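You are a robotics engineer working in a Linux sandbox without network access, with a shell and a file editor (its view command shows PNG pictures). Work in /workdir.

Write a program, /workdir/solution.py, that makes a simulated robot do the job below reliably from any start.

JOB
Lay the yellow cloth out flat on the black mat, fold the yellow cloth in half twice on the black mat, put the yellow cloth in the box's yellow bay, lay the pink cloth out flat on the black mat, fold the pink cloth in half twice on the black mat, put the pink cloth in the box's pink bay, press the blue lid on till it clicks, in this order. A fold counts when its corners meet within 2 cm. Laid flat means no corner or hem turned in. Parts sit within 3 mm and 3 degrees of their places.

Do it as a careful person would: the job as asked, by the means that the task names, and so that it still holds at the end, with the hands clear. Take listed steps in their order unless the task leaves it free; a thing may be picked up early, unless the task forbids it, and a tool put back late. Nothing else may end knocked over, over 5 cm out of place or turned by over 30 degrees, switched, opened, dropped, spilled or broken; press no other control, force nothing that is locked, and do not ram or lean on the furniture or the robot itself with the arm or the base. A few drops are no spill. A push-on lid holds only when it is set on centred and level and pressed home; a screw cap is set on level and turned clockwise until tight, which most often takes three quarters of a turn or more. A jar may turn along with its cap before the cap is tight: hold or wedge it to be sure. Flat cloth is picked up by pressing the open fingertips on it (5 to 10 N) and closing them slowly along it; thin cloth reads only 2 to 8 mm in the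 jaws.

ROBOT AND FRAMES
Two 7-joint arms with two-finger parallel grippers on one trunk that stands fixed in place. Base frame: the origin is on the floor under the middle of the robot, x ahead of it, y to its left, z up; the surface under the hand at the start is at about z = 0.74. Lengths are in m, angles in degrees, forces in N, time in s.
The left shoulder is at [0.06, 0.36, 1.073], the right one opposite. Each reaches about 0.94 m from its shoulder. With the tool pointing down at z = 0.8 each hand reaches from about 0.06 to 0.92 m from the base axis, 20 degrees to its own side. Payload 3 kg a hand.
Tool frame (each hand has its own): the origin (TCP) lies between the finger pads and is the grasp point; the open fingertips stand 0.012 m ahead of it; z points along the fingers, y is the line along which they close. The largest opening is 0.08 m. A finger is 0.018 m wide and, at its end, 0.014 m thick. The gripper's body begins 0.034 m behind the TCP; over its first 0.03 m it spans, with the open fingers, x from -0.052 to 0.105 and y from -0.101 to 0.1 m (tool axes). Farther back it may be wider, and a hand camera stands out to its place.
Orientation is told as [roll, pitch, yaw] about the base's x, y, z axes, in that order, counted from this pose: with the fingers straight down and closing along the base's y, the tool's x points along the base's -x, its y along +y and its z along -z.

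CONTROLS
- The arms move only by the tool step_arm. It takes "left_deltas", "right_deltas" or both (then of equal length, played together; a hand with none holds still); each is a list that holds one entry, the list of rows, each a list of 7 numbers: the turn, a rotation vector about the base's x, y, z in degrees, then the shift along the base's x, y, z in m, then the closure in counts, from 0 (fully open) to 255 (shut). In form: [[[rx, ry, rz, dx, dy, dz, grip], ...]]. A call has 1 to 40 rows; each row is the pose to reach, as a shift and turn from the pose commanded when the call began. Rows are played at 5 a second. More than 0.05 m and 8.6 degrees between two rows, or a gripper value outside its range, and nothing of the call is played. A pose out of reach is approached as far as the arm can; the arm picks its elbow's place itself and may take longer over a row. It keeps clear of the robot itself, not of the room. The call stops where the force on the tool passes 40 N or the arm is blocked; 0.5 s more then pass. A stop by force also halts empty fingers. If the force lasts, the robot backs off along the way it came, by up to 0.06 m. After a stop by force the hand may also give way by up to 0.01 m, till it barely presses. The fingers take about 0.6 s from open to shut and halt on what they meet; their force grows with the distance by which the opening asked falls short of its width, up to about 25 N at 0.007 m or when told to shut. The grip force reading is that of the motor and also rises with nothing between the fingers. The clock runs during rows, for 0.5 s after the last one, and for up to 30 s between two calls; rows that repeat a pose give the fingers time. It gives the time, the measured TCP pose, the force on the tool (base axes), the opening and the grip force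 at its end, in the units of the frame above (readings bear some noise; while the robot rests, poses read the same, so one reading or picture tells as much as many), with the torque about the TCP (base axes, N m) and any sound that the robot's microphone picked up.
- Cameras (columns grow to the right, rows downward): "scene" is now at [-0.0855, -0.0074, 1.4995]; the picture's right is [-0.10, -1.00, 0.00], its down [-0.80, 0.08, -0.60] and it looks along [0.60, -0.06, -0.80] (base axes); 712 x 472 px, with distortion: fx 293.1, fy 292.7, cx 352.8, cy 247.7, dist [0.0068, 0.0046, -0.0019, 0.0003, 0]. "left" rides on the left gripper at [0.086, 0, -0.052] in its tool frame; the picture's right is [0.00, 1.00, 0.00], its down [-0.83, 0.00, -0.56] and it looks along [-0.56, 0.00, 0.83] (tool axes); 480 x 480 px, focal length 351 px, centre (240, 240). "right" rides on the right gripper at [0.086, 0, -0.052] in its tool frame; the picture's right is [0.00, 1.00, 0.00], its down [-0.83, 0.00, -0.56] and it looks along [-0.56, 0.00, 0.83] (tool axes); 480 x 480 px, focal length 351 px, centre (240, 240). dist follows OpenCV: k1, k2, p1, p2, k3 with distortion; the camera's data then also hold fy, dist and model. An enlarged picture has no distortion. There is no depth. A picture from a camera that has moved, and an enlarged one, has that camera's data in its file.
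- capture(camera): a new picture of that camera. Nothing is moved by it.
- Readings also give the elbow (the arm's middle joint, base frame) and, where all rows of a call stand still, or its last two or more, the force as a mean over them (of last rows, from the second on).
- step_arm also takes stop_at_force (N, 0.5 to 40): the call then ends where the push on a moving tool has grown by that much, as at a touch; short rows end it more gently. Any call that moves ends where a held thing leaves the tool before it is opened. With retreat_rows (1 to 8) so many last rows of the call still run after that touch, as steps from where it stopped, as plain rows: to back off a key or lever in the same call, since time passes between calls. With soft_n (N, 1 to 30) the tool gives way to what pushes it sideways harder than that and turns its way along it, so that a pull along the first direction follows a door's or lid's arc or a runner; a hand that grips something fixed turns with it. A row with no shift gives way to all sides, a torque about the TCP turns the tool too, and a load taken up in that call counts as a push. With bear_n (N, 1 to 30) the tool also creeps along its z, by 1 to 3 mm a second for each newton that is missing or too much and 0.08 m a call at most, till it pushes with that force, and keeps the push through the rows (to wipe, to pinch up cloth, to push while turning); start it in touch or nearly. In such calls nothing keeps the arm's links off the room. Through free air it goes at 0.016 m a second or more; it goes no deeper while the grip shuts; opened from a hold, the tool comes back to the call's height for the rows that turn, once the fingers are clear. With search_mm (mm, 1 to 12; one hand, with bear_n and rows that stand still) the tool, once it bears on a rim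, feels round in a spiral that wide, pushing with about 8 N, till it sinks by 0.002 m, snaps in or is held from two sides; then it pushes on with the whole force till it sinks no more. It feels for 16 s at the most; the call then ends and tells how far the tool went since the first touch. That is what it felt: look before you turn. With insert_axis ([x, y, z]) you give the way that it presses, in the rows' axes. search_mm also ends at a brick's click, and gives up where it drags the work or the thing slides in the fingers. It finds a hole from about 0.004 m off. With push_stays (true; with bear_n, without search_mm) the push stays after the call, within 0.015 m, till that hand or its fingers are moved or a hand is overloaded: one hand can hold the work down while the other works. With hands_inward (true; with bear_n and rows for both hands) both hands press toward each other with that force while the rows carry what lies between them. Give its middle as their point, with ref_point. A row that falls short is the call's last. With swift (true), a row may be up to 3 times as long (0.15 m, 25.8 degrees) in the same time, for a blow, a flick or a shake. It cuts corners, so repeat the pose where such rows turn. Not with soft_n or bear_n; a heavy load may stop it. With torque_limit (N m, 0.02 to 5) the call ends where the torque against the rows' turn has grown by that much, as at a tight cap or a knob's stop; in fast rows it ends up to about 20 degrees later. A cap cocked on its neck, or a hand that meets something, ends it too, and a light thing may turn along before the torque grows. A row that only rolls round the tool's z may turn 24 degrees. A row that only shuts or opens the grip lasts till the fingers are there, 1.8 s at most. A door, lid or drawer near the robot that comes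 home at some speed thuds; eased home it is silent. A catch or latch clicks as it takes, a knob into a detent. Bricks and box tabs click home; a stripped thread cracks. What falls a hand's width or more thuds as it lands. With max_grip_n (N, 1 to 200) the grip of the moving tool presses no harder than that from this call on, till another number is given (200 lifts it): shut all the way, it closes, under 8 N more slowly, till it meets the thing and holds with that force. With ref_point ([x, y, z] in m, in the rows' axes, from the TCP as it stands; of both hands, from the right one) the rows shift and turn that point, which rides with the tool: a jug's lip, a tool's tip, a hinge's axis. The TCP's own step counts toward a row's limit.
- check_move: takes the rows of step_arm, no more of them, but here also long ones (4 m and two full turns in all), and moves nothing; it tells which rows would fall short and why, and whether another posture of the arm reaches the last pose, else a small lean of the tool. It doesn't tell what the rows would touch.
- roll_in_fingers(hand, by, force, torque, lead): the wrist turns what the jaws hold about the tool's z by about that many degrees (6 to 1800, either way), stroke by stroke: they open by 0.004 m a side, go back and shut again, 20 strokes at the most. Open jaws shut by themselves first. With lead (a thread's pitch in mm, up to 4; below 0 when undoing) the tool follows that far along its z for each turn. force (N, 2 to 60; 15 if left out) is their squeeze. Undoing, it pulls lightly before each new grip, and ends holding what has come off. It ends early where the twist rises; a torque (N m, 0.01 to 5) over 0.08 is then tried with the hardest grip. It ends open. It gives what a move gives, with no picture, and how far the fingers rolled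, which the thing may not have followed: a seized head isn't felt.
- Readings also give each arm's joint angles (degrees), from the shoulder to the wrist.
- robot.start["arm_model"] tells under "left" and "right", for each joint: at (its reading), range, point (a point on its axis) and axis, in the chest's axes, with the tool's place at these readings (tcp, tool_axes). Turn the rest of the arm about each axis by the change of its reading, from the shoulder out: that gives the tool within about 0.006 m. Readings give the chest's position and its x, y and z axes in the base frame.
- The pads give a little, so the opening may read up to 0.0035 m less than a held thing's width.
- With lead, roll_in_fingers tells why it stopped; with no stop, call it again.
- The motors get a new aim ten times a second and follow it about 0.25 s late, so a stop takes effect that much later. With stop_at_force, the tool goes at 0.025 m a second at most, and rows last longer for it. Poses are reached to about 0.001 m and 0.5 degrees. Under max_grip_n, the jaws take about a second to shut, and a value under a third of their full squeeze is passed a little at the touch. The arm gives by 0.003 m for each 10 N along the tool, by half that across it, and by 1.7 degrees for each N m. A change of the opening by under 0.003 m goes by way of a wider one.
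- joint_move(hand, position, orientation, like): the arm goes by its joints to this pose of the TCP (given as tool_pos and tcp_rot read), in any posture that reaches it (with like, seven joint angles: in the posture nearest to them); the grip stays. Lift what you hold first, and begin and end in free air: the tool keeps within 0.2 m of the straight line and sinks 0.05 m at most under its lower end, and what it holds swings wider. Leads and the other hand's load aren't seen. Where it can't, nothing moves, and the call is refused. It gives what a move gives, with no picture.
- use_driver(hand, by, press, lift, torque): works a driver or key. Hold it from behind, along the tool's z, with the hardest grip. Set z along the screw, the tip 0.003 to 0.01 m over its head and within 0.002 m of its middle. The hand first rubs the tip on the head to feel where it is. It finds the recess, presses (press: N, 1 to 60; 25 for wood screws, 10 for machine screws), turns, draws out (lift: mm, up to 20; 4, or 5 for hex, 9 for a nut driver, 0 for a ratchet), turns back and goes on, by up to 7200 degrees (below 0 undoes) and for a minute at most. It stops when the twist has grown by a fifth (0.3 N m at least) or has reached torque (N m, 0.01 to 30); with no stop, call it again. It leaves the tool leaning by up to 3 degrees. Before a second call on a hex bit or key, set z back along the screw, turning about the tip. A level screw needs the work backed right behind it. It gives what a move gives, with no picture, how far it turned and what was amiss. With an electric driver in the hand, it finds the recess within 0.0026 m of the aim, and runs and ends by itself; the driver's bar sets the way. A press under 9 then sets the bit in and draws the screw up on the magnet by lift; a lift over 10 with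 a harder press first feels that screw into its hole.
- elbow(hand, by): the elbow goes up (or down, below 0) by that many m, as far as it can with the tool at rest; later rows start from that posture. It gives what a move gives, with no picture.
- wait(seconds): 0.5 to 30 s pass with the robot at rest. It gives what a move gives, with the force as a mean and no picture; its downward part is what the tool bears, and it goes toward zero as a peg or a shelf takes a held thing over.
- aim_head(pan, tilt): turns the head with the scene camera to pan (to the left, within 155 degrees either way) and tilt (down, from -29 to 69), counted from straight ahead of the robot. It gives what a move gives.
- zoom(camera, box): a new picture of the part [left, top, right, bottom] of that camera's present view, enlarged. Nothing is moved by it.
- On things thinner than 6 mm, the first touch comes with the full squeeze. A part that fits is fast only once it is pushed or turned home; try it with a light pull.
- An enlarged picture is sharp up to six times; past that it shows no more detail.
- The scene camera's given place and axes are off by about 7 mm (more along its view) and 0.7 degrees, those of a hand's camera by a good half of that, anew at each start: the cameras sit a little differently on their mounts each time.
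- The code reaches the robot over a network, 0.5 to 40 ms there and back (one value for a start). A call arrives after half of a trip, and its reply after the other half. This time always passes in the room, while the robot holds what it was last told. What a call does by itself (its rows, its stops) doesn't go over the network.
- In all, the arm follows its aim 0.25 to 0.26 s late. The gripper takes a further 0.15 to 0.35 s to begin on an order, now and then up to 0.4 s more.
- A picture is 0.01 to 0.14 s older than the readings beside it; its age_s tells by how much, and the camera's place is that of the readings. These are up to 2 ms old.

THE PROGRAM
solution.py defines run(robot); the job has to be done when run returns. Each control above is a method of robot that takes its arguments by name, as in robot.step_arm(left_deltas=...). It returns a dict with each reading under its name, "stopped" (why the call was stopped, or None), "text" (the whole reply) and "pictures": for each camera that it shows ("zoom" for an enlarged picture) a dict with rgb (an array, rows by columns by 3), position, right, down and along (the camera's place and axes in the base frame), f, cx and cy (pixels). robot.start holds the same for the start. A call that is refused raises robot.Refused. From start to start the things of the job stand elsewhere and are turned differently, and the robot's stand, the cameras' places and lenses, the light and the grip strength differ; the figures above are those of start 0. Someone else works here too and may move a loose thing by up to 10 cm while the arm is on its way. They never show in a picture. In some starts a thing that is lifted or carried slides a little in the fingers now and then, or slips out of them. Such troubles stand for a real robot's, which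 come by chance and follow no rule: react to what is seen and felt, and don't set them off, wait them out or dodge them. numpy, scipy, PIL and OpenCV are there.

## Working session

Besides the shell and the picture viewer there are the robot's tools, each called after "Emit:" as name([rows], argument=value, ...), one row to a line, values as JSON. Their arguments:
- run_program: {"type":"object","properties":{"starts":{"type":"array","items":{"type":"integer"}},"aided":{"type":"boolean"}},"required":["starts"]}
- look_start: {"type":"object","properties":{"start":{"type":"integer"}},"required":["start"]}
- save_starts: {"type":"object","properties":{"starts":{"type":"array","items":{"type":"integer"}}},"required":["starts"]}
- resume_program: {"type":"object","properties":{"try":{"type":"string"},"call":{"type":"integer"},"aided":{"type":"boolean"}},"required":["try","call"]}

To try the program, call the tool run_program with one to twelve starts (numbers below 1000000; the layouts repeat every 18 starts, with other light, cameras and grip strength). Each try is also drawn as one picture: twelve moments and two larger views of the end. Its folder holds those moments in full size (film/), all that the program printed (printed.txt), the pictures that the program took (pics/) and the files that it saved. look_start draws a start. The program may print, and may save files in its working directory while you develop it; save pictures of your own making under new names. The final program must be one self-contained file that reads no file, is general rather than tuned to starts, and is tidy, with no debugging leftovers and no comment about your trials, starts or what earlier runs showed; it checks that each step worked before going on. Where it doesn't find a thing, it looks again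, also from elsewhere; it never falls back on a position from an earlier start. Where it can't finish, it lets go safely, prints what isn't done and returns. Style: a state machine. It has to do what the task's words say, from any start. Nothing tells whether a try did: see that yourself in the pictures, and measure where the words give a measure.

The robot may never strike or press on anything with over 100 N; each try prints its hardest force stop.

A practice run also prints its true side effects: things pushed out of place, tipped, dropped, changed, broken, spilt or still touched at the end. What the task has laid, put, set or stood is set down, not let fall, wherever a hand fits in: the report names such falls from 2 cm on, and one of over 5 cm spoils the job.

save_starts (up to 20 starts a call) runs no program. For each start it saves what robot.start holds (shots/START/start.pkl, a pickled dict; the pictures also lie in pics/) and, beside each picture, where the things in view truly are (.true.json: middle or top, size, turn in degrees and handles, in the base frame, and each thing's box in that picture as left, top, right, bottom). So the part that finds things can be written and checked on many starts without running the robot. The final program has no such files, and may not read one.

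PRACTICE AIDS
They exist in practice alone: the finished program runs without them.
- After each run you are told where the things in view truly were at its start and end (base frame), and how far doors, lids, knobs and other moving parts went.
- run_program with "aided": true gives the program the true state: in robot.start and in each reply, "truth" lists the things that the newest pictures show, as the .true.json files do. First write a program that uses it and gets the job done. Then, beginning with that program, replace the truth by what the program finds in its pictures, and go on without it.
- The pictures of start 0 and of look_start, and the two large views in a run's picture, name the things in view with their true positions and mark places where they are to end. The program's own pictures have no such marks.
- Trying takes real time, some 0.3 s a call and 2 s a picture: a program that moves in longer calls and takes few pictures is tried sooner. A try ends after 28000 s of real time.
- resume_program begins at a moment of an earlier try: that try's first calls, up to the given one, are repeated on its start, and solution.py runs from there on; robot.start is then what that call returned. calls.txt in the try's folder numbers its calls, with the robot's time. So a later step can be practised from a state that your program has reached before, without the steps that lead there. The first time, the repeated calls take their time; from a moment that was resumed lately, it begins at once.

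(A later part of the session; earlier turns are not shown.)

```bash
cd /workdir/dev; cat p3_box.py; cat p8_run.py; cat p0_dev.py
```

```text
# ---------------------------------------------------------------- seeing the box and the lid

BAY_PLACE = {"yellow": -0.0875, "pink": 0.0875}
BAY_SIZE = 0.167
FRAME_SIZE = 0.146
PLATE_Z = 0.749
HOME_PLATE_Z = 0.783
LID_SIGHT_Z = 0.765


def bay_of(box, colour):
    return Rectangle(box.at([BAY_PLACE[colour], 0.0]), box.yaw, (BAY_SIZE, BAY_SIZE))


def spot_box(view):
    """Roughly where the yellow and the pink frame on the box's floor are, or None."""
    grid, stencil = Grid((0.55, -0.15), 0.55, 0.004), Grid((0, 0), 0.202, 0.004)
    rgb = view.from_above(grid, FLOOR_Z)
    masks = {colour: colour_mask(rgb, colour, 0.6).astype(np.float32) for colour in BAY_PLACE}
    best, found = 0.4, None
    for yaw in range(-180, 180, 5):
        scores = []
        for colour, mask in masks.items():
            beyond = bay_of(Rectangle((0, 0), yaw, BOX_SIZE), colour).outside(stencil.points) + (BAY_SIZE - FRAME_SIZE) / 2
            frame, wall = (beyond < 0) & (beyond > -0.014), (beyond > 0.004) & (beyond < 0.02)
            scores.append(cv2.filter2D(mask, -1, (frame / frame.sum() - wall / wall.sum()).astype(np.float32)))
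        score = np.sqrt(np.prod(np.maximum(scores, 0), 0))
        if score.max() > best:
            best, found = score.max(), Rectangle(grid.cells(score == score.max())[0], yaw, BOX_SIZE)
    trace("spot", float(best))  # DEV
    return found


def spot_lid(view):
    """Roughly where the deep blue lid lies, or None."""
    grid = Grid((0.55, -0.25), 0.55, 0.003)
    hsv = cv2.cvtColor(cv2.GaussianBlur(view.from_above(grid, LID_SIGHT_Z), (5, 5), 0), cv2.COLOR_RGB2HSV_FULL)
    hue = hsv[..., 0] * 360.0 / 256
    for least in (210, 207, 213, 204, 216, 200, 220):
        for blob in blobs(opened(closed((hue > least) & (hue < 245) & (hsv[..., 1] > 100), 1), 5), 4500):
            lid = Rectangle.around(grid.cells(blob))
            if lid.size[0] < lid.size[1]:
                lid = Rectangle(lid.centre, wrap(lid.yaw + 90, 180), lid.size[::-1])
            if np.abs(lid.size - BOX_SIZE).max() < 0.04:
                return Rectangle(lid.centre, lid.yaw, BOX_SIZE)
    return None


class Lid(Rectangle):
    """The lid's outline, at the height where it has its true size."""

    SKIRT = 0.003

    def __init__(self, view, seen):
        self.edge_z = view.eye[2] - (view.eye[2] - LID_SIGHT_Z) * sum(BOX_SIZE) / seen.size.sum()
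        self.plate_z = self.edge_z + self.SKIRT
        super().__init__(view.raised(seen.centre, LID_SIGHT_Z, self.edge_z), wrap(seen.yaw, 180), BOX_SIZE)

    def still_there(self, view):
        """Whether a close view shows its long sides and its far end where they were."""
        half, offsets = self.size / 2, np.linspace(-0.012, 0.012, 49)
        sides = [[(x, sense * (half[1] + d)) for d in offsets] for sense in (1, -1) for x in (0.1, 0.12, 0.14)]
        end = [[(half[0] + d, y) for d in offsets] for y in (-0.04, 0.0, 0.04)]
        steps = end_of_blue(view.sample(self.at(sides + end), self.plate_z).astype(float))
        errors = np.where(steps.max(1) > 0.08, np.abs(offsets[steps.argmax(1)]), 1.0)
        trace("lies_at", steps.max(1), offsets[steps.argmax(1)]); trace("save", "hover", dict(whole=view))  # DEV
        return np.median(errors.reshape(3, 3), axis=1).max() < 0.006


def lies_in_bay(view, bay, colour):
    """Whether a view from above shows a cloth that fills its bay's frame and keeps within the bay's walls."""
    grid = Grid(bay.centre, 0.16, 0.001)
    beyond = bay.outside(grid.points)
    low, high = (colour_mask(view.from_above(grid, z), colour) for z in (FLOOR_Z + 0.006, RIM_Z))
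    cloth = [blob for blob in blobs(opened(high, 2), 400) if (blob & (beyond < 0)).any()]
    trace("bay", low[beyond < -0.028].mean(), [beyond[blob].max() for blob in cloth])  # DEV
    return low[beyond < -0.028].mean() > 0.8 and all(beyond[blob].max() < 0.003 for blob in cloth)


def bright_line(profiles):
    grey = ndimage.gaussian_filter1d(np.log(profiles.sum(2) + 10), 3.0, axis=1)
    return grey - np.maximum(np.roll(grey, 16, 1), np.roll(grey, -16, 1))


def end_of_blue(profiles):
    blueness = np.log(profiles[..., 2] + 10) - np.log(profiles[..., :2].mean(2) + 10)
    return -8 * ndimage.gaussian_filter1d(blueness, 3.0, axis=1, order=1)


def fit_outline(view, guess, z, strength, reaches):
    """The rectangle at height z on whose sides `strength` peaks, or None if too little of it shows."""
    shape = guess
    for reach in reaches:
        offsets = np.arange(-reach - 0.005, reach + 0.005, 0.00025)
        points, sides = [], []
        for side in range(4):
            out = direction(shape.yaw + 90 * side)
            along = np.linspace(-0.44, 0.44, 24) * shape.size[1 - side % 2]
            rows = (shape.centre + out * (shape.size[side % 2] / 2 + offsets)[None, :, None]
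                    + perp(out) * along[:, None, None])
            profiles = np.mean([view.sample(rows + perp(out) * s, z) for s in (-0.002, 0.0, 0.002)], 0)
            for row, peaks in zip(rows[:, 20:-20], strength(profiles)[:, 20:-20]):
                if peaks.max() > 0.02:
                    points.append(row[np.argmax(peaks)])
                    sides.append(side)
        points, sides = np.reshape(points, (-1, 2)), np.array(sides, int)

        def misfit(x):
            local = Rectangle(x[:2], math.degrees(x[2]), x[3:]).local(points)[np.arange(len(sides)), sides % 2]
            return np.concatenate([np.where(sides < 2, local, -local) - x[3 + sides % 2] / 2,
                                   (x[3:] - guess.size) / 10]) / 0.0005

        x = np.array([*shape.centre, math.radians(shape.yaw), *shape.size])
        for loss in ("soft_l1", "cauchy"):
            x = optimize.least_squares(misfit, x, loss=loss, x_scale=0.001).x
        shape = Rectangle(x[:2], math.degrees(x[2]), x[3:])
    fitting = np.bincount(sides[np.abs(misfit(x)[:-2]) < 2], minlength=4)
    trace("outline", shape.centre, shape.yaw, shape.size, fitting)  # DEV
    return shape if fitting.min() >= 6 else None


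# ---------------------------------------------------------------- the job

class Job:
    """The state machine: each state does or checks one step and names the next state."""

    MOST_PASSES = {"survey": 3, "begin_cloth": 3, "flatten": 70, "fold_once": 10, "check_strip": 20, "fold_again": 12,
                   "check_packet": 20, "stow": 8, "check_bay": 10, "close_box": 8, "check_lid": 4}
    AFTER_MISHAP = {"fold_once": "flatten", "fold_again": "check_strip", "stow": "check_packet"}

    def __init__(self, robot):
        self.robot = robot
        self.worker = Worker(robot)
        self.cloths = ["yellow", "pink"]
        self.closed = False
        self.passes = collections.Counter()
        self.sight = None
        self.place = None
        self.lid = None
        self.record = Record()

    def run(self, state="survey"):
        while state:
            self.passes[state] += 1
            if self.passes[state] > self.MOST_PASSES[state]:
                break
            try:
                trace("STATE", state, self.passes[state], "t", round(self.worker.arms.reply["time_s"]))  # DEV
                state = getattr(self, state)()
            except (Mishap, self.robot.Refused) as trouble:
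                print(f"{state}: {trouble}")
                self.let_go()
                state = self.AFTER_MISHAP.get(state, state)
        self.report()

    def let_go(self):
        """Set down whatever is held and raise the hands."""
        worker, self.sight = self.worker, None
        self.record.mishaps += 1
        try:
            if not self.cloths and worker.holds_lid():
                worker.lay_lid_aside()
            worker.put_down()
        except (Mishap, self.robot.Refused) as trouble:
            print(f"letting go: {trouble}")

    def report(self):
        undone = [f"folding the {colour} cloth and putting it in its bay" for colour in self.cloths]
        undone += [] if self.closed else ["pressing the lid on"]
        print("Not done: " + "; ".join(undone) if undone else "Done: both cloths are folded and boxed, the lid is on.")

    def look(self):
        """Look at the cloth in work, first where it is expected."""
        place, self.place = self.worker.table.mat.centre if self.place is None else self.place, None
        self.sight = self.worker.find_cloth(self.cloths[0], place)
        trace("look", self.sight)  # DEV
        self.worker.limber_up([h for h in HANDS if self.worker.arms.cramped(h)])
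        return self.sight

    # ---- the states

    def survey(self):
        worker = self.worker
        worker.table = Table(worker.find_mat(), None)
        worker.table.box = worker.find_box()
        trace("state", worker)  # DEV
        return "begin_cloth"

    def begin_cloth(self):
        self.record = Record()
        self.sight = self.worker.find_cloth(self.cloths[0])
        return "flatten"

    def flatten(self):
        """One move toward a flat cloth on the mat."""
        sight, self.sight = self.sight or self.look(), None
        if is_flat(sight) and lies_on(self.worker.table.mat, sight):
            self.sight, self.record = sight, Record()
            trace("img", "flat", draw_sight(sight))  # DEV
            return "fold_once"
        self.place = sight.centre
        if not (self.turn_corner_out(sight) or self.smooth(sight)):
            self.lay_anew(sight)
        self.place = None
        return "flatten"

    def turn_corner_out(self, sight):
        """Try the next remedy on a turned corner; False if there is no such corner or no remedy left."""
        worker, table, ear = self.worker, self.worker.table, turned_corner(sight)
        while ear and self.record.remedies:
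            remedy = self.record.remedies.pop(0)
            trace("ear", remedy, ear.corner, ear.depth)  # DEV
            trace("img", remedy, sight.views[1].from_above(Grid(ear.corner - ear.out * 0.06, 0.07, 0.0004), MAT_Z + 0.003))  # DEV
            if remedy in ("stroke", "cross-stroke"):
                if plan := table.plan_stroke(ear, *ear.hems[::1 if remedy == "stroke" else -1]):
                    worker.slide(*plan)
                    return True
            else:
                inset, axis, shift, gap = {"splay": (ear.depth + 0.011, perp(ear.out), 0.003, 0.04),
                                           "sweep": (2 * ear.depth + 0.022, ear.out, 0.03, 0.06)}[remedy]
                if plan := table.plan_parting(ear.corner - inset * ear.out, axis, shift * ear.out, gap):
                    worker.part_fingers(*plan, shift * ear.out, gap)
                    return True
        return False

    def smooth(self, sight):
        """Draw a nearly flat cloth along the mat; False if that promises nothing."""
        slide = self.record.worth_sliding(sight.area) and choose_slide(self.worker.table, sight)
        if slide:
            trace("img", "slide", draw_sight(sight, [Grip(p[:2], p[5]) for poses in slide for p in poses.values()], gap=0.0))  # DEV
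            self.record.slides.append(sight.area)
            self.worker.slide(*slide)
        return bool(slide)

    def lay_anew(self, sight):
        """Lift the cloth by the best hold that it offers, and lay it on the mat."""
        worker, table, last = self.worker, self.worker.table, self.record
        record = self.record = Record()
        tried = [] if last.slides else last.tried
        free = table.box.outside(sight.cells).min() > -0.01
        pluck = free and tried and not last.plucked and is_roll(sight) and choose_drag(table, sight, sight.flanks(), tried)
        if spread := free and not pluck and choose_spread(table, sight, tried):
            trace("img", "spread", draw_sight(sight, list(spread[0].grips.values()), edges=list(sight.edges())))  # DEV
            record.tried = [grip.xy for grip in spread[0].grips.values()]
            worker.spread(*spread, sight.centre, gentle=sight.area > 0.048)
            record.tried = [worker.arms.aim[h][:2] for h in HANDS]
        elif drag := pluck or free and choose_drag(table, sight, sight.tips, tried):
            trace("img", "pluck" if pluck else "drag", draw_sight(sight, [drag[1]], edges=list(sight.edges())))  # DEV
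            record.tried, record.plucked = [drag[1].xy], bool(pluck)
            worker.drag(*drag)
            record.tried = [worker.arms.aim[drag[0]][:2]]
        else:
            trace("img", "fetch", draw_sight(sight))  # DEV
            worker.fetch(sight)

    def fold_once(self):
        self.worker.fold_square(self.sight)
        return "check_strip"

    def check_strip(self):
        sight = self.look()
        trace("shape", "strip", sight)  # DEV
        good = is_strip(sight) and lies_on(self.worker.table.mat, sight)
        return "fold_again" if good and self.record.mishaps < 3 else "flatten"

    def fold_again(self):
        self.worker.fold_strip(self.sight)
        self.record = Record()
        return "check_packet"

    def check_packet(self):
        sight = self.look()
        trace("shape", "packet", sight)  # DEV
        good = is_packet(sight) and lies_on(self.worker.table.mat, sight)
        return "stow" if good and self.record.mishaps < 4 else "flatten"

    def stow(self):
        worker = self.worker
        trace("corner", worker, self.sight.centre, Rectangle.around(self.sight.edge, SECOND_FOLD_YAW).corners()[1])  # DEV
        worker.table.box = worker.find_box(worker.table.box)
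        worker.stow(self.sight, self.cloths[0])
        self.sight = None
        return "check_bay"

    def check_bay(self):
        worker, colour = self.worker, self.cloths[0]
        worker.table.box = worker.find_box(worker.table.box)
        bay = bay_of(worker.table.box, colour)
        view = worker.look_down(bay.centre, FLOOR_Z, bay.yaw)
        trace("inbay", worker, view, bay)  # DEV
        if not lies_in_bay(view, bay, colour):
            self.place = bay.centre
            return "flatten"
        self.cloths.pop(0)
        self.passes.clear()
        return "begin_cloth" if self.cloths else "close_box"

    def close_box(self):
        worker = self.worker
        self.lid = worker.find_lid(self.lid)
        trace("lid", self.lid.centre, self.lid.yaw, self.lid.plate_z)  # DEV
        if self.lid.plate_z > PLATE_Z + 0.012:
            worker.take_lid(self.lid)
            raise Mishap("the lid lies askew on something")
        worker.table.box = worker.find_box(worker.table.box)
        worker.take_lid(self.lid)
        if not worker.press_lid_on():
            raise Mishap("the lid did not click")
        worker.leave_lid()
        return "check_lid"

    def check_lid(self):
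        worker = self.worker
        self.lid = worker.find_lid(worker.table.box)
        trace("lid off", self.lid.centre - worker.table.box.centre, wrap(self.lid.yaw - worker.table.box.yaw, 180), self.lid.plate_z)  # DEV
        if abs(self.lid.plate_z - HOME_PLATE_Z) > 0.008:
            return "close_box"
        self.closed = True
        worker.go_to({})
        return None


class Record:
    """What has been tried on the cloth since its last step forward."""

    def __init__(self):
        self.tried = []
        self.slides = []
        self.remedies = ["stroke", "splay", "sweep", "cross-stroke"]
        self.plucked = False
        self.mishaps = 0

    def worth_sliding(self, area):
        """Whether the cloth is open enough for a slide, and the slides so far have helped."""
        gaining = not self.slides or (len(self.slides) < 3 and area > min(self.slides[-1] + 0.001, 0.061))
        return area > 0.047 and gaining


def run(robot):
    Job(robot).run()


import pickle, time
_T0 = time.time()
CAP = [1300]; _H = []; _N = [0]; _O = [0]
def _write(name, im):
    cv2.imwrite(name + ".jpg", im[..., ::-1], [cv2.IMWRITE_JPEG_QUALITY, 92])
def trace(kind, *a):
    if kind == "step":
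        arms, opt = a; l = arms.reply
        print("   . t=%.1f r%.0f" % (l["time_s"], time.time() - _T0), *["%s %s %s F%s w%.4f g%.0f e%s" % (h[0].upper(), np.round(l[h + "_tool_pos"], 3).tolist(), np.round(l[h + "_tcp_rot"]).astype(int).tolist(), np.round(l[h + "_contact_force"]).astype(int).tolist(), l[h + "_grip_width"], l[h + "_grip_force"], np.round(l[h + "_elbow"], 2).tolist()) for h in ("left", "right")], opt or "", ("STOP:" + l["stopped"][:150]) if l["stopped"] else "", *[s[:200] for s in l["text"].split("\n") if s and not s.startswith(("time_s", "left_", "right_", "chest", "head", "left joints", "right joints", "stopped in", "force stops", "stops so"))], flush=True)
    elif kind == "STATE":
        print(kind, *a, flush=True)
        if a[-1] > CAP[0]: raise SystemExit("sim time cap")
    elif kind == "calib":
        x, r, n = a
        print("calib mat", np.round(x[:4], 4), "rms %.2f" % np.sqrt(np.mean(np.minimum(r[:-18] ** 2, 4))), n, np.round(x[4:] * 1000, 1).tolist())
    elif kind == "state":
        w = a[0]; t = w.table
        print("RESTORE", repr(dict(error={k: v.round(5).tolist() for k, v in w.eyes.error.items()}, mat=[*t.mat.centre.round(4).tolist(), round(t.mat.yaw, 2)], box=[*t.box.centre.round(4).tolist(), round(t.box.yaw, 2)])))
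    elif kind == "look":
        s = a[0]; r = s.rectangle
        print("   area %.4f %s yaw %.0f fill %.3f at %s" % (s.area, r.size.round(4), r.yaw, s.area / r.size.prod(), r.centre.round(3)))
    elif kind == "shape":
        name, s = a
        if name in ("strip", "notch"):
            r = Rectangle.around(s.edge, -40)
            u, v = np.meshgrid(np.arange(-0.15, 0.15, 0.0003), np.arange(0.085, -0.085, -0.0003))
            _write("%02d_%s" % (_N[0], name), s.views[0].sample(r.at(np.stack([u, v], -1)), MAT_Z + 0.003))
        else:
            _write("%02d_%s" % (_N[0], name), s.views[0 if name == "packet" else 1].from_above(Grid(s.centre, 0.1, 0.0003), MAT_Z + 0.006))
    elif kind == "hem":
        im = a[0].copy(); k = np.arange(0, len(im), 6)
        im[k, a[1][k]] = (0, 255, 0); im[k, a[2][k]] = (0, 0, 255)
        im = cv2.resize(im.transpose(1, 0, 2), None, fx=2.5, fy=1, interpolation=cv2.INTER_NEAREST)
        cv2.putText(im, "%.3f" % a[3], (5, 200), 0, 0.6, (255, 255, 255), 1); _O[0] += 1; _H.append(im)
        if "DEVDIR" not in globals(): _write("%02d_hem%02d" % (_N[0], _O[0]), im)
    elif kind == "corner":
        w, mid, c = a; out = unit(c - mid)
        h = "left" if mid[1] > w.table.mat.centre[1] - 0.1 else "right"
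        v = w.pictures_from({h: vantage(h, np.array([*(c + out * 0.10), 0.97]), [*c, 0.748])})[0]
        z = w.eyes.zoom_on(v, with_height(Rectangle(c, 0, (0.09, 0.09)).corners(), 0.748))
        g = Grid(c - out * 0.012, 0.04, 0.00016); im = z.from_above(g, 0.748).copy()
        cv2.line(im, (10, 485), (10 + 125, 485), (0, 255, 0), 3)
        _write("%02d_corner" % _N[0], im)
    elif kind == "inbay":
        w, v, bay = a; z = w.eyes.zoom_on(v, with_height(bay.corners(0.012), FLOOR_Z)); trace("save", "inbay", dict(whole=v, fine=z, bay=bay))
        im = z.from_above(Grid(bay.centre, 0.1, 0.0003), FLOOR_Z + 0.006).copy(); cv2.line(im, (10, 650), (77, 650), (0, 255, 0), 3); _write("%02d_bay" % _N[0], im)
    elif kind == "save":
        _N[0] += 1
        name = "%02d_%s" % (_N[0], a[0])
        def plain(o):
            if isinstance(o, View):
                d = dict(o.__dict__); d["rgb"] = cv2.imencode(".png", o.rgb)[1]; return ("View", d)
            if isinstance(o, Rectangle): return ("Rect", dict(o.__dict__))
            if isinstance(o, (list, tuple)): return [plain(i) for i in o]
            if isinstance(o, dict): return {k: plain(v) for k, v in o.items()}
            return o
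        pickle.dump(plain(a[1]), open(name + ".pkl", "wb")); print("saved", name, "real %.0f" % (time.time() - _T0))
    elif kind == "own":
        _O[0] += 1; cv2.imwrite("%02d_own%02d%s.jpg" % (_N[0], _O[0], a[1][0]), a[0].eyes.zoom(a[1], [130, 200, 350, 420]).rgb[..., ::-1])
    elif kind == "hang":
        if a[0].arms.aim["left"][1] - a[0].arms.aim["right"][1] < 0.14: [_write("%02d_hang%s" % (_N[0], h[0]), a[0].eyes.zoom(h, [60, 30, 420, 390]).rgb) for h in HANDS]
    elif kind == "img":
        print("  ", a[0], _N[0]); _write("%02d_%s" % (_N[0], a[0]), a[1])
    else:
        print(kind, *[np.round(i, 4).tolist() if isinstance(i, (np.ndarray, float)) else i for i in a], flush=True)
```

```bash
cd /workdir/dev; cat p2_cloth.py; cat p6_judge.py
```

```text
# ---------------------------------------------------------------- seeing a cloth

WEAVE_PERIOD = 0.0033
PINCH_GAP = 0.038
STRADDLE_GAP = 0.056


def cloth_mask(view, colour, cell):
    """The cloth in a picture whose pixels are `cell` wide; thin marks of its colour are left out."""
    mask = colour_mask(view.rgb, colour)
    cores = blobs(opened(mask, max(2, round(0.011 / cell))))
    if not cores:
        return None
    chroma = np.ptp(cv2.GaussianBlur(view.rgb, (3, 3), 0), axis=2)
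    reach = max(2, round(0.002 / cell))
    rim = cv2.erode(mask.astype(np.uint8), disc(reach)) == 0
    mask &= ~(rim & (chroma < 0.45 * cv2.dilate(chroma, disc(reach))))
    return max(blobs(opened(mask, 1), cores[0].sum() // 2) or cores, key=lambda blob: (blob & cores[0]).sum())


def spot_cloth(view, colour):
    """Roughly where a cloth lies, or None."""
    grid = Grid((0.55, 0.05), 0.6, 0.003)
    found = blobs(opened(colour_mask(view.from_above(grid, TABLE_Z + 0.012), colour), 4), 400)
    return grid.cells(found[0]).mean(0) if found else None


def outline(mask, grid, spacing=0.001):
    """The mask's outer edge as evenly spaced points, anticlockwise seen from above."""
    edge = max(cv2.findContours(mask.astype(np.uint8), cv2.RETR_EXTERNAL, cv2.CHAIN_APPROX_NONE)[0], key=len)
    points = ndimage.gaussian_filter1d(grid.xy(edge[:, 0]), 1.0, axis=0, mode="wrap")
    if cross(points, np.roll(points, -1, 0)).sum() < 0:
        points = points[::-1]
    points = np.vstack([points, points[:1]])
    length = np.concatenate([[0], np.cumsum(np.linalg.norm(np.diff(points, axis=0), axis=1))])
    at = np.arange(0, length[-1], spacing)
    return np.column_stack([np.interp(at, length, points[:, k]) for k in range(2)])


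def inner_angles(points, arm):
    """The angle inside an anticlockwise outline at each point, between chords `arm` points long."""
    ahead, behind = np.roll(points, -arm, 0) - points, np.roll(points, arm, 0) - points
    return np.degrees(np.arctan2(cross(ahead, behind), (ahead * behind).sum(1))) % 360


def fit_line(points):
    """Middle, direction (from first to last point) and scatter of the best line through the points."""
    middle = points.mean(0)
    _, spread, axes = np.linalg.svd(points - middle, full_matrices=False)
    return middle, axes[0] * np.sign(axes[0] @ (points[-1] - points[0])), spread[1] / math.sqrt(len(points))


def weave_field(grey, core, cell):
    """The threads' direction at every second pixel of a map, as a complex number of four times its heading."""
    mean = cv2.GaussianBlur(grey * core, (0, 0), 3) / (cv2.GaussianBlur(core, (0, 0), 3) + 1e-6)
    fine = np.clip(grey - mean, -0.06, 0.06) * core
    x = np.arange(-16, 17) * cell
    bell = np.exp(-0.5 * (x / 0.003) ** 2)
    total, moment = 1e-12, 0.0
    for angle in np.radians(np.arange(0, 180, 15)):
        down, right = (bell * np.exp(2j * np.pi * x * c / WEAVE_PERIOD) for c in (np.cos(angle), np.sin(angle)))
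        rr, ii, ri, ir = (cv2.sepFilter2D(fine, -1, a, b)[::2, ::2] for a, b in (
            (right.real, down.real), (right.imag, down.imag), (right.real, down.imag), (right.imag, down.real)))
        power = cv2.GaussianBlur((rr - ii) ** 2 + (ri + ir) ** 2, (0, 0), 3) ** 2
        total, moment = total + power, moment - power * np.exp(4j * angle)
    return moment / total


class Rim:
    """The cloth's outline in one view. Hems run with the weave and stay bright; folds are shaded."""

    HEIGHT = 0.005

    def __init__(self, view, mask, grid):
        z = MAT_Z + self.HEIGHT
        self.view = view
        self.inside = view.from_above(grid, z, mask) > 127
        self.grey = np.log(view.from_above(grid, z).astype(np.float32).sum(2) + 10)
        self.depth = cv2.distanceTransform(self.inside.astype(np.uint8), cv2.DIST_L2, 3) * grid.cell
        self.field = weave_field(self.grey, (self.depth > 0.0013).astype(np.float32), grid.cell)
        self.points = outline(self.inside, grid)
        self.sharpness = inner_angles(self.points, 5)
        tangent = np.roll(self.points, -6, 0) - np.roll(self.points, 6, 0)
        self.course = np.arctan2(tangent[:, 1], tangent[:, 0])
        inward = np.column_stack([-np.sin(self.course), np.cos(self.course)])
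        at = np.clip(grid.pixels(self.points + 0.005 * inward), 0, grid.size - 1).astype(int) // 2
        self.weave = self.field[at[:, 1], at[:, 0]]
        deep, shallow = (np.mean([grid.read(self.grey, self.points + d * inward) for d in depths], 0)
                         for depths in ((0.006, 0.007, 0.008, 0.009), (0.0013, 0.0018, 0.0023)))
        self.shade = np.clip((ndimage.gaussian_filter1d(deep - shallow, 3, mode="wrap") - 0.02) / 0.08, 0, 1)

    def index_of(self, tip):
        seen = self.view.raised(tip.xy, MAT_Z + tip.height, MAT_Z + self.HEIGHT)
        return int(np.argmin(np.linalg.norm(self.points - seen, axis=1) * 12000 + self.sharpness))

    def agreement(self, part, course):
        """1 where the weave runs along the course, -1 where it runs on the bias."""
        return float((self.weave[part] * np.exp(-4j * course)).real.mean())

    def corner_signs(self, tip):
        """Angle and bluntness of a tip, and the lesser agreement and greater shade of its two edges."""
        k = self.index_of(tip)
        arms = [(k + sense * np.arange(26)) % len(self.points) for sense in (1, -1)]
        ahead, behind = (heading(fit_line(self.points[arm[2:]])[1]) for arm in arms)
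        (first, u, _), (second, v, _) = (fit_line(self.points[arm[3:13]]) for arm in arms)
        bluntness = 0.005
        if abs(cross(u, v)) > 0.2:
            meeting = first + u * cross(second - first, v) / cross(u, v)
            bluntness = min(np.linalg.norm(self.points - meeting, axis=1).min(), bluntness)
        agreement = min(self.agreement(arm[6:], math.radians(c)) for arm, c in zip(arms, (ahead, behind)))
        return (behind - ahead) % 360, bluntness, agreement, max(self.shade[arm[9:]].mean() for arm in arms)

    def edge_signs(self, a, b):
        """Length, agreement with the weave, shade and bulge of the outline from tip a anticlockwise to tip b."""
        first, last = self.index_of(a), self.index_of(b)
        part = (first + np.arange(max((last - first) % len(self.points), 40))) % len(self.points)
        chord = unit(b.xy - a.xy)
        bulge = np.abs(cross(chord, self.points[part] - self.points[first])).max()
        length = np.linalg.norm(np.diff(self.points[np.append(part[::20], last)], axis=0), axis=1).sum()
        part = part[15:-15]
        return (length, self.agreement(part, math.radians(heading(chord))), self.agreement(part, self.course[part]),
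                self.shade[part].mean(), bulge)


class Tip:
    """A point where the cloth's outline juts out: a real corner, or merely the end of a fold."""

    def __init__(self, xy, height):
        self.xy, self.height = xy, height
        self.out = None
        self.belief = 0.0


class Ear:
    """A corner that is turned in: where it belongs, how far short it falls, and the ways its two hems run."""

    def __init__(self, corner, depth, wavier, straighter):
        self.corner, self.depth, self.hems = corner, depth, (wavier, straighter)
        self.out = -unit(wavier + straighter)


class Grip:
    """A place to pinch: the fingertips either press on the cloth or stand on both sides of it."""

    def __init__(self, xy, yaw=0.0, cost=0.0, pressed=True):
        self.xy, self.yaw, self.cost, self.pressed = xy, yaw, cost, pressed
        self.gap = PINCH_GAP if pressed else STRADDLE_GAP


class Sight:
    """A cloth as two views from different places show it."""

    def __init__(self, views, colour):
        self.views, self.colour = views, colour
        self.masks, seen = [], []
        for view in views:
            mask = cloth_mask(view, colour, (view.eye[2] - MAT_Z) / view.focal[0])
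            self.masks.append(mask.astype(np.uint8) * 255)
            seen.append(view.on_plane(np.argwhere(mask)[::50, ::-1], MAT_Z))
        low, high = np.vstack(seen).min(0), np.vstack(seen).max(0)
        self.grid = Grid((low + high) / 2, min(max(high - low) / 2, 0.35) + 0.02, 0.0005)
        self.cover = np.any([self.slice(self.grid, h) for h in (0.001, 0.004, 0.008, 0.012, 0.017, 0.023)], 0)
        self.footprint = self.slice(self.grid, 0.002)
        self.area = self.footprint.sum() * self.grid.cell ** 2
        self.cells = self.grid.cells(self.cover)[::7]
        self.centre = self.cells.mean(0)

    def slice(self, grid, height):
        """Where both views allow cloth at this height over the mat."""
        first, second = (v.from_above(grid, MAT_Z + height, m) > 127 for v, m in zip(self.views, self.masks))
        return first & second

    def clutter(self):
        """Points on the other coloured things that lie near the cloth."""
        grid = Grid(self.centre, 0.26, 0.004)
        foreign = True
        for view, mask in zip(self.views, self.masks):
            rgb = view.from_above(grid, MAT_Z + 0.005)
            coloured = np.ptp(rgb, axis=2) > np.maximum(0.28 * rgb.max(2), 30)
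            foreign = foreign & coloured & (view.from_above(grid, MAT_Z + 0.005, mask) == 0)
        return grid.cells(opened(foreign, 3))

    def locate(self, view, xy):
        """The tip that one view shows at xy, at the height where it best fits the other view."""
        heights = np.arange(0.0, 0.05, 0.0007)
        places = [view.raised(xy, MAT_Z + Rim.HEIGHT, MAT_Z + height) for height in heights]
        misfits = []
        for place, height in zip(places, heights):
            grid = Grid(place, 0.007, 0.0005)
            first, second = (v.from_above(grid, MAT_Z + height, m) for v, m in zip(self.views, self.masks))
            misfits.append(cv2.absdiff(first, second).mean() / 255 + 0.5 * height)
        best = int(np.argmin(misfits))
        return Tip(places[best], heights[best])

    def rims(self):
        return [Rim(view, mask, self.grid) for view, mask in zip(self.views, self.masks)]

    def tips(self):
        found = []
        for rim in self.rims:
            fine = (rim.sharpness + inner_angles(rim.points, 14)) / 2
            for angles, apart in ((fine, 0.015), (inner_angles(rim.points, 30), 0.03)):
                peaks = (angles == ndimage.minimum_filter1d(angles, 21, mode="wrap")) & (angles < 150)
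                found += [(apart, angles[k], rim.view, rim.points[k]) for k in np.flatnonzero(peaks)]
        tips = []
        for apart, _, view, xy in sorted(found, key=lambda f: f[:2]):
            tip = self.locate(view, xy)
            near = self.cells[np.linalg.norm(self.cells - tip.xy, axis=1) < 0.03]
            if len(near) and all(dist(tip.xy, other.xy) > apart for other in tips):
                tip.out = unit(tip.xy - near.mean(0))
                tip.belief = corner_belief(*np.mean([rim.corner_signs(tip) for rim in self.rims], 0))
                tips.append(tip)
        return tips

    def grip_at(self, tip, yaw):
        """The best place near a tip for a hand with this yaw, or None."""
        along, across = np.meshgrid(*[np.arange(-100, 101) * 0.001] * 2)
        points = tip.xy + along[..., None] * direction(yaw) + across[..., None] * direction(yaw + 90)
        cloth = self.grid.read(self.cover, points).astype(np.float32)
        reach = np.hypot(along, across)

        def under_fingers(gap, grow):
            share = cv2.blur(cloth, (19 + 2 * grow, 15 + 2 * grow))
            return [np.roll(share, sense * round(gap * 500 + 7), 0) for sense in (1, -1)]

        support = np.minimum(*under_fingers(PINCH_GAP, 0))
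        pressing = np.where(support > 0.55, reach / 0.03 + 0.4 - 1.2 * np.minimum(support, 0.75), 9.0)
        between = cv2.blur(cloth, (19, round(STRADDLE_GAP * 1000))) * STRADDLE_GAP
        free = (np.maximum(*under_fingers(STRADDLE_GAP, 2)) < 0.01) & (between > 0.009)
        offset = np.linalg.norm(points - tip.xy + 0.02 * tip.out, axis=2)
        straddling = np.where(free, 0.6 + offset / 0.012 + abs(cross(direction(yaw), tip.out)), 9.0)
        costs = np.minimum(pressing, straddling)
        best = np.unravel_index(np.argmin(costs), costs.shape)
        if costs[best] > 1.6:
            return None
        return Grip(points[best], yaw, float(costs[best]), bool(pressing[best] <= straddling[best]))

    def rectangle(self):
        return Rectangle.around(self.edge)

    def edge(self):
        return outline(self.footprint, self.grid)

    def corners_by(self, yaw):
        """The tips at the outline's corners, anticlockwise from the far left of one who faces `yaw`."""
        return [min(self.tips, key=lambda tip: dist(tip.xy, c)) for c in Rectangle.around(self.edge, yaw).corners()]

    def edge_toward(self, place, course):
        """Where a line from a place on the cloth meets its outline."""
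        offsets = self.edge - place
        return self.edge[np.argmin(np.abs(cross(course, offsets)) + (offsets @ course < 0))]

    def side_middles(self, yaw):
        """The middles of the outline's left and right side, for one who faces `yaw`."""
        corners = [tip.xy for tip in self.corners_by(yaw)]
        sides = [((a + b) / 2, -perp(unit(b - a))) for a, b in (corners[:2], corners[2:])]
        return [self.edge_toward(middle - 0.04 * out, out) for middle, out in sides]

    def worst_corner(self):
        """The corner of a nearly square outline that falls shortest of where its two hems would meet."""
        frame, ears = self.rectangle, []
        for signs in itertools.product((1, -1), (1, -1)):
            inset = frame.size / 2 - frame.local(self.edge) * signs
            hems = [self.edge[(inset[:, k] < 0.035) & (np.abs(inset[:, 1 - k] - 0.11) < 0.06)] for k in range(2)]
            if min(map(len, hems)) > 50:
                (first, u, _), (second, v, _) = sorted(map(fit_line, hems), key=lambda line: -line[2])
                corner = first + u * cross(second - first, v) / cross(u, v)
                ears.append(Ear(corner, nearest(corner[None], self.edge), unit(first - corner), unit(second - corner)))
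        return max(ears, key=lambda ear: ear.depth, default=None)

    def flanks(self):
        """The middles of the outline's two long sides, as tips."""
        frame = self.rectangle
        tips = []
        for out in frame.axes[np.argmin(frame.size)] * [[1], [-1]]:
            tips.append(Tip(self.edge_toward(self.centre, out), 0.0))
            tips[-1].out = out
        return tips

    def edges(self):
        """Pairs of tips, anticlockwise, each with how much it looks like a whole hem."""
        for a, b in itertools.permutations(self.tips, 2):
            if 0.11 < dist(a.xy, b.xy) < 0.3:
                signs = np.mean([rim.edge_signs(a, b) for rim in self.rims], 0)
                yield hem_belief(*signs) * (0.6 + 0.4 * a.belief) * (0.6 + 0.4 * b.belief), a, b


def corner_belief(angle, bluntness, agreement, shade):
    score = 0.5 - max(abs(angle - 90) - 8, 0) / 12 - (bluntness - 0.001) / 0.0007 + 2.5 * agreement - 2.0 * shade
    return 1 / (1 + math.exp(-score))


def hem_belief(length, along_chord, along_rim, shade, bulge):
    return float(np.interp(length, [0.10, 0.15, 0.23, 0.275, 0.32], [0.2, 0.55, 1.0, 1.0, 0.0])
                 * np.interp(0.6 * along_chord + 0.4 * along_rim, [-0.5, 0.0, 0.8], [0.0, 0.3, 1.0])
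                 * (1 - 0.5 * shade) * np.interp(bulge, [0.02, 0.07], [1.0, 0.0]))


# ---------------------------------------------------------------- judging a cloth and choosing the next move

def side_lengths(corners):
    return np.linalg.norm(corners - np.roll(corners, 1, 0), axis=1)


def lies_on(mat, sight):
    return mat.outside(sight.edge).max() < -0.002


def is_flat(sight):
    """Whether the cloth shows as a whole square with four real corners."""
    if sight.area < 0.055:
        return False
    tips = sight.corners_by(0)
    corners = np.array([tip.xy for tip in tips])
    sides = side_lengths(corners)
    stray = np.min([np.abs(cross(unit(corners[k] - corners[k - 1]), sight.edge - corners[k])) for k in range(4)], 0)
    skew = abs(dist(corners[0], corners[2]) - dist(corners[1], corners[3]))
    trace("   flat? stray, sides, skew", stray.max(), sides, skew, np.array([t.belief for t in tips]).round(2))  # DEV
    return (stray.max() < 0.007 and np.ptp(sides) < 0.01 and sides.min() > 0.24 and skew < 0.015
            and min(tip.belief for tip in tips) > 0.3)


def is_strip(sight):
    """Whether the outline is that of a cloth folded once, corner on corner."""
    width, length = sorted(sight.rectangle.size)
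    return 0.118 < width < 0.137 and 0.245 < length < 0.27 and sight.area > 0.9 * width * length


def is_packet(sight):
    """Whether the outline is that of a cloth folded twice, corner on corner."""
    size = sight.rectangle.size
    return 0.12 < size.min() and size.max() < 0.14 and sight.area > 0.92 * size.prod()


def choose_slide(table, sight):
    """The slide that promises to smooth the cloth most, or None."""
    options = []
    for belief, a, b in sight.edges():
        plan = belief > 0.4 and dist(a.xy, b.xy) > 0.22 and table.plan_slide(sight, a, b)
        if plan:
            first, last = (np.mean([poses[h][:2] for h in HANDS], 0) for poses in plan)
            shortfall = CLOTH_SIZE - sight.area / dist(a.xy, b.xy)
            options.append((belief + 8 * dist(first, last) + 10 * shortfall - abs(plan[0]["left"][5] + 90) / 200, plan))
    return max(options, key=lambda option: option[0])[1] if options else None


def turned_corner(sight):
    """The one corner that keeps the cloth from lying flat, or None."""
    ear = sight.worst_corner() if sight.area > 0.061 else None
    return ear if ear and 0.006 < ear.depth < 0.032 else None


def is_roll(sight):
    """Whether the cloth lies pleated or rolled along its weave, with no hem free to take."""
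    width, length = sorted(sight.rectangle.size)
    return width < 0.125 and 0.2 < length < 0.3 and all(belief < 0.7 for belief, _, _ in sight.edges())


def choose_spread(table, sight, tried):
    """The two tips most likely to be the ends of one hem, as (pair, way), or None."""
    options = [(belief, a, b) for belief, a, b in sight.edges() if dist(a.xy, b.xy) > 0.125]
    options += [(np.interp(dist(a.xy, b.xy), [0.24, 0.32], [0.15, 0.3]), a, b)
                for a, b in itertools.combinations(sight.tips, 2) if dist(a.xy, b.xy) > 0.24]
    options = [(value * (0.35 if was_tried(a, tried) and was_tried(b, tried) else 1.0), a, b) for value, a, b in options]
    best, chosen = 0.0, None
    for value, a, b in sorted(options, key=lambda option: -option[0])[:6]:
        plan = value >= max(best, 0.15) and table.plan_spread(sight, a, b)
        if plan and value * (1.1 - 0.07 * plan[0]) > best:
            best, chosen = value * (1.1 - 0.07 * plan[0]), plan[1:]
    return chosen


def choose_drag(table, sight, tips, tried):
    """The tip most likely to be a corner, as (hand, grip, tip), or None."""
    def promise(tip):
        return tip.belief + 2 * dist(tip.xy, sight.centre) - 0.7 * was_tried(tip, tried)

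    for tip in sorted(tips, key=promise, reverse=True):
        plan = table.plan_drag(sight, tip)
        if plan:
            return (*plan, tip)
    return None


def was_tried(tip, places):
    return any(dist(tip.xy, place) < 0.055 for place in places)
```

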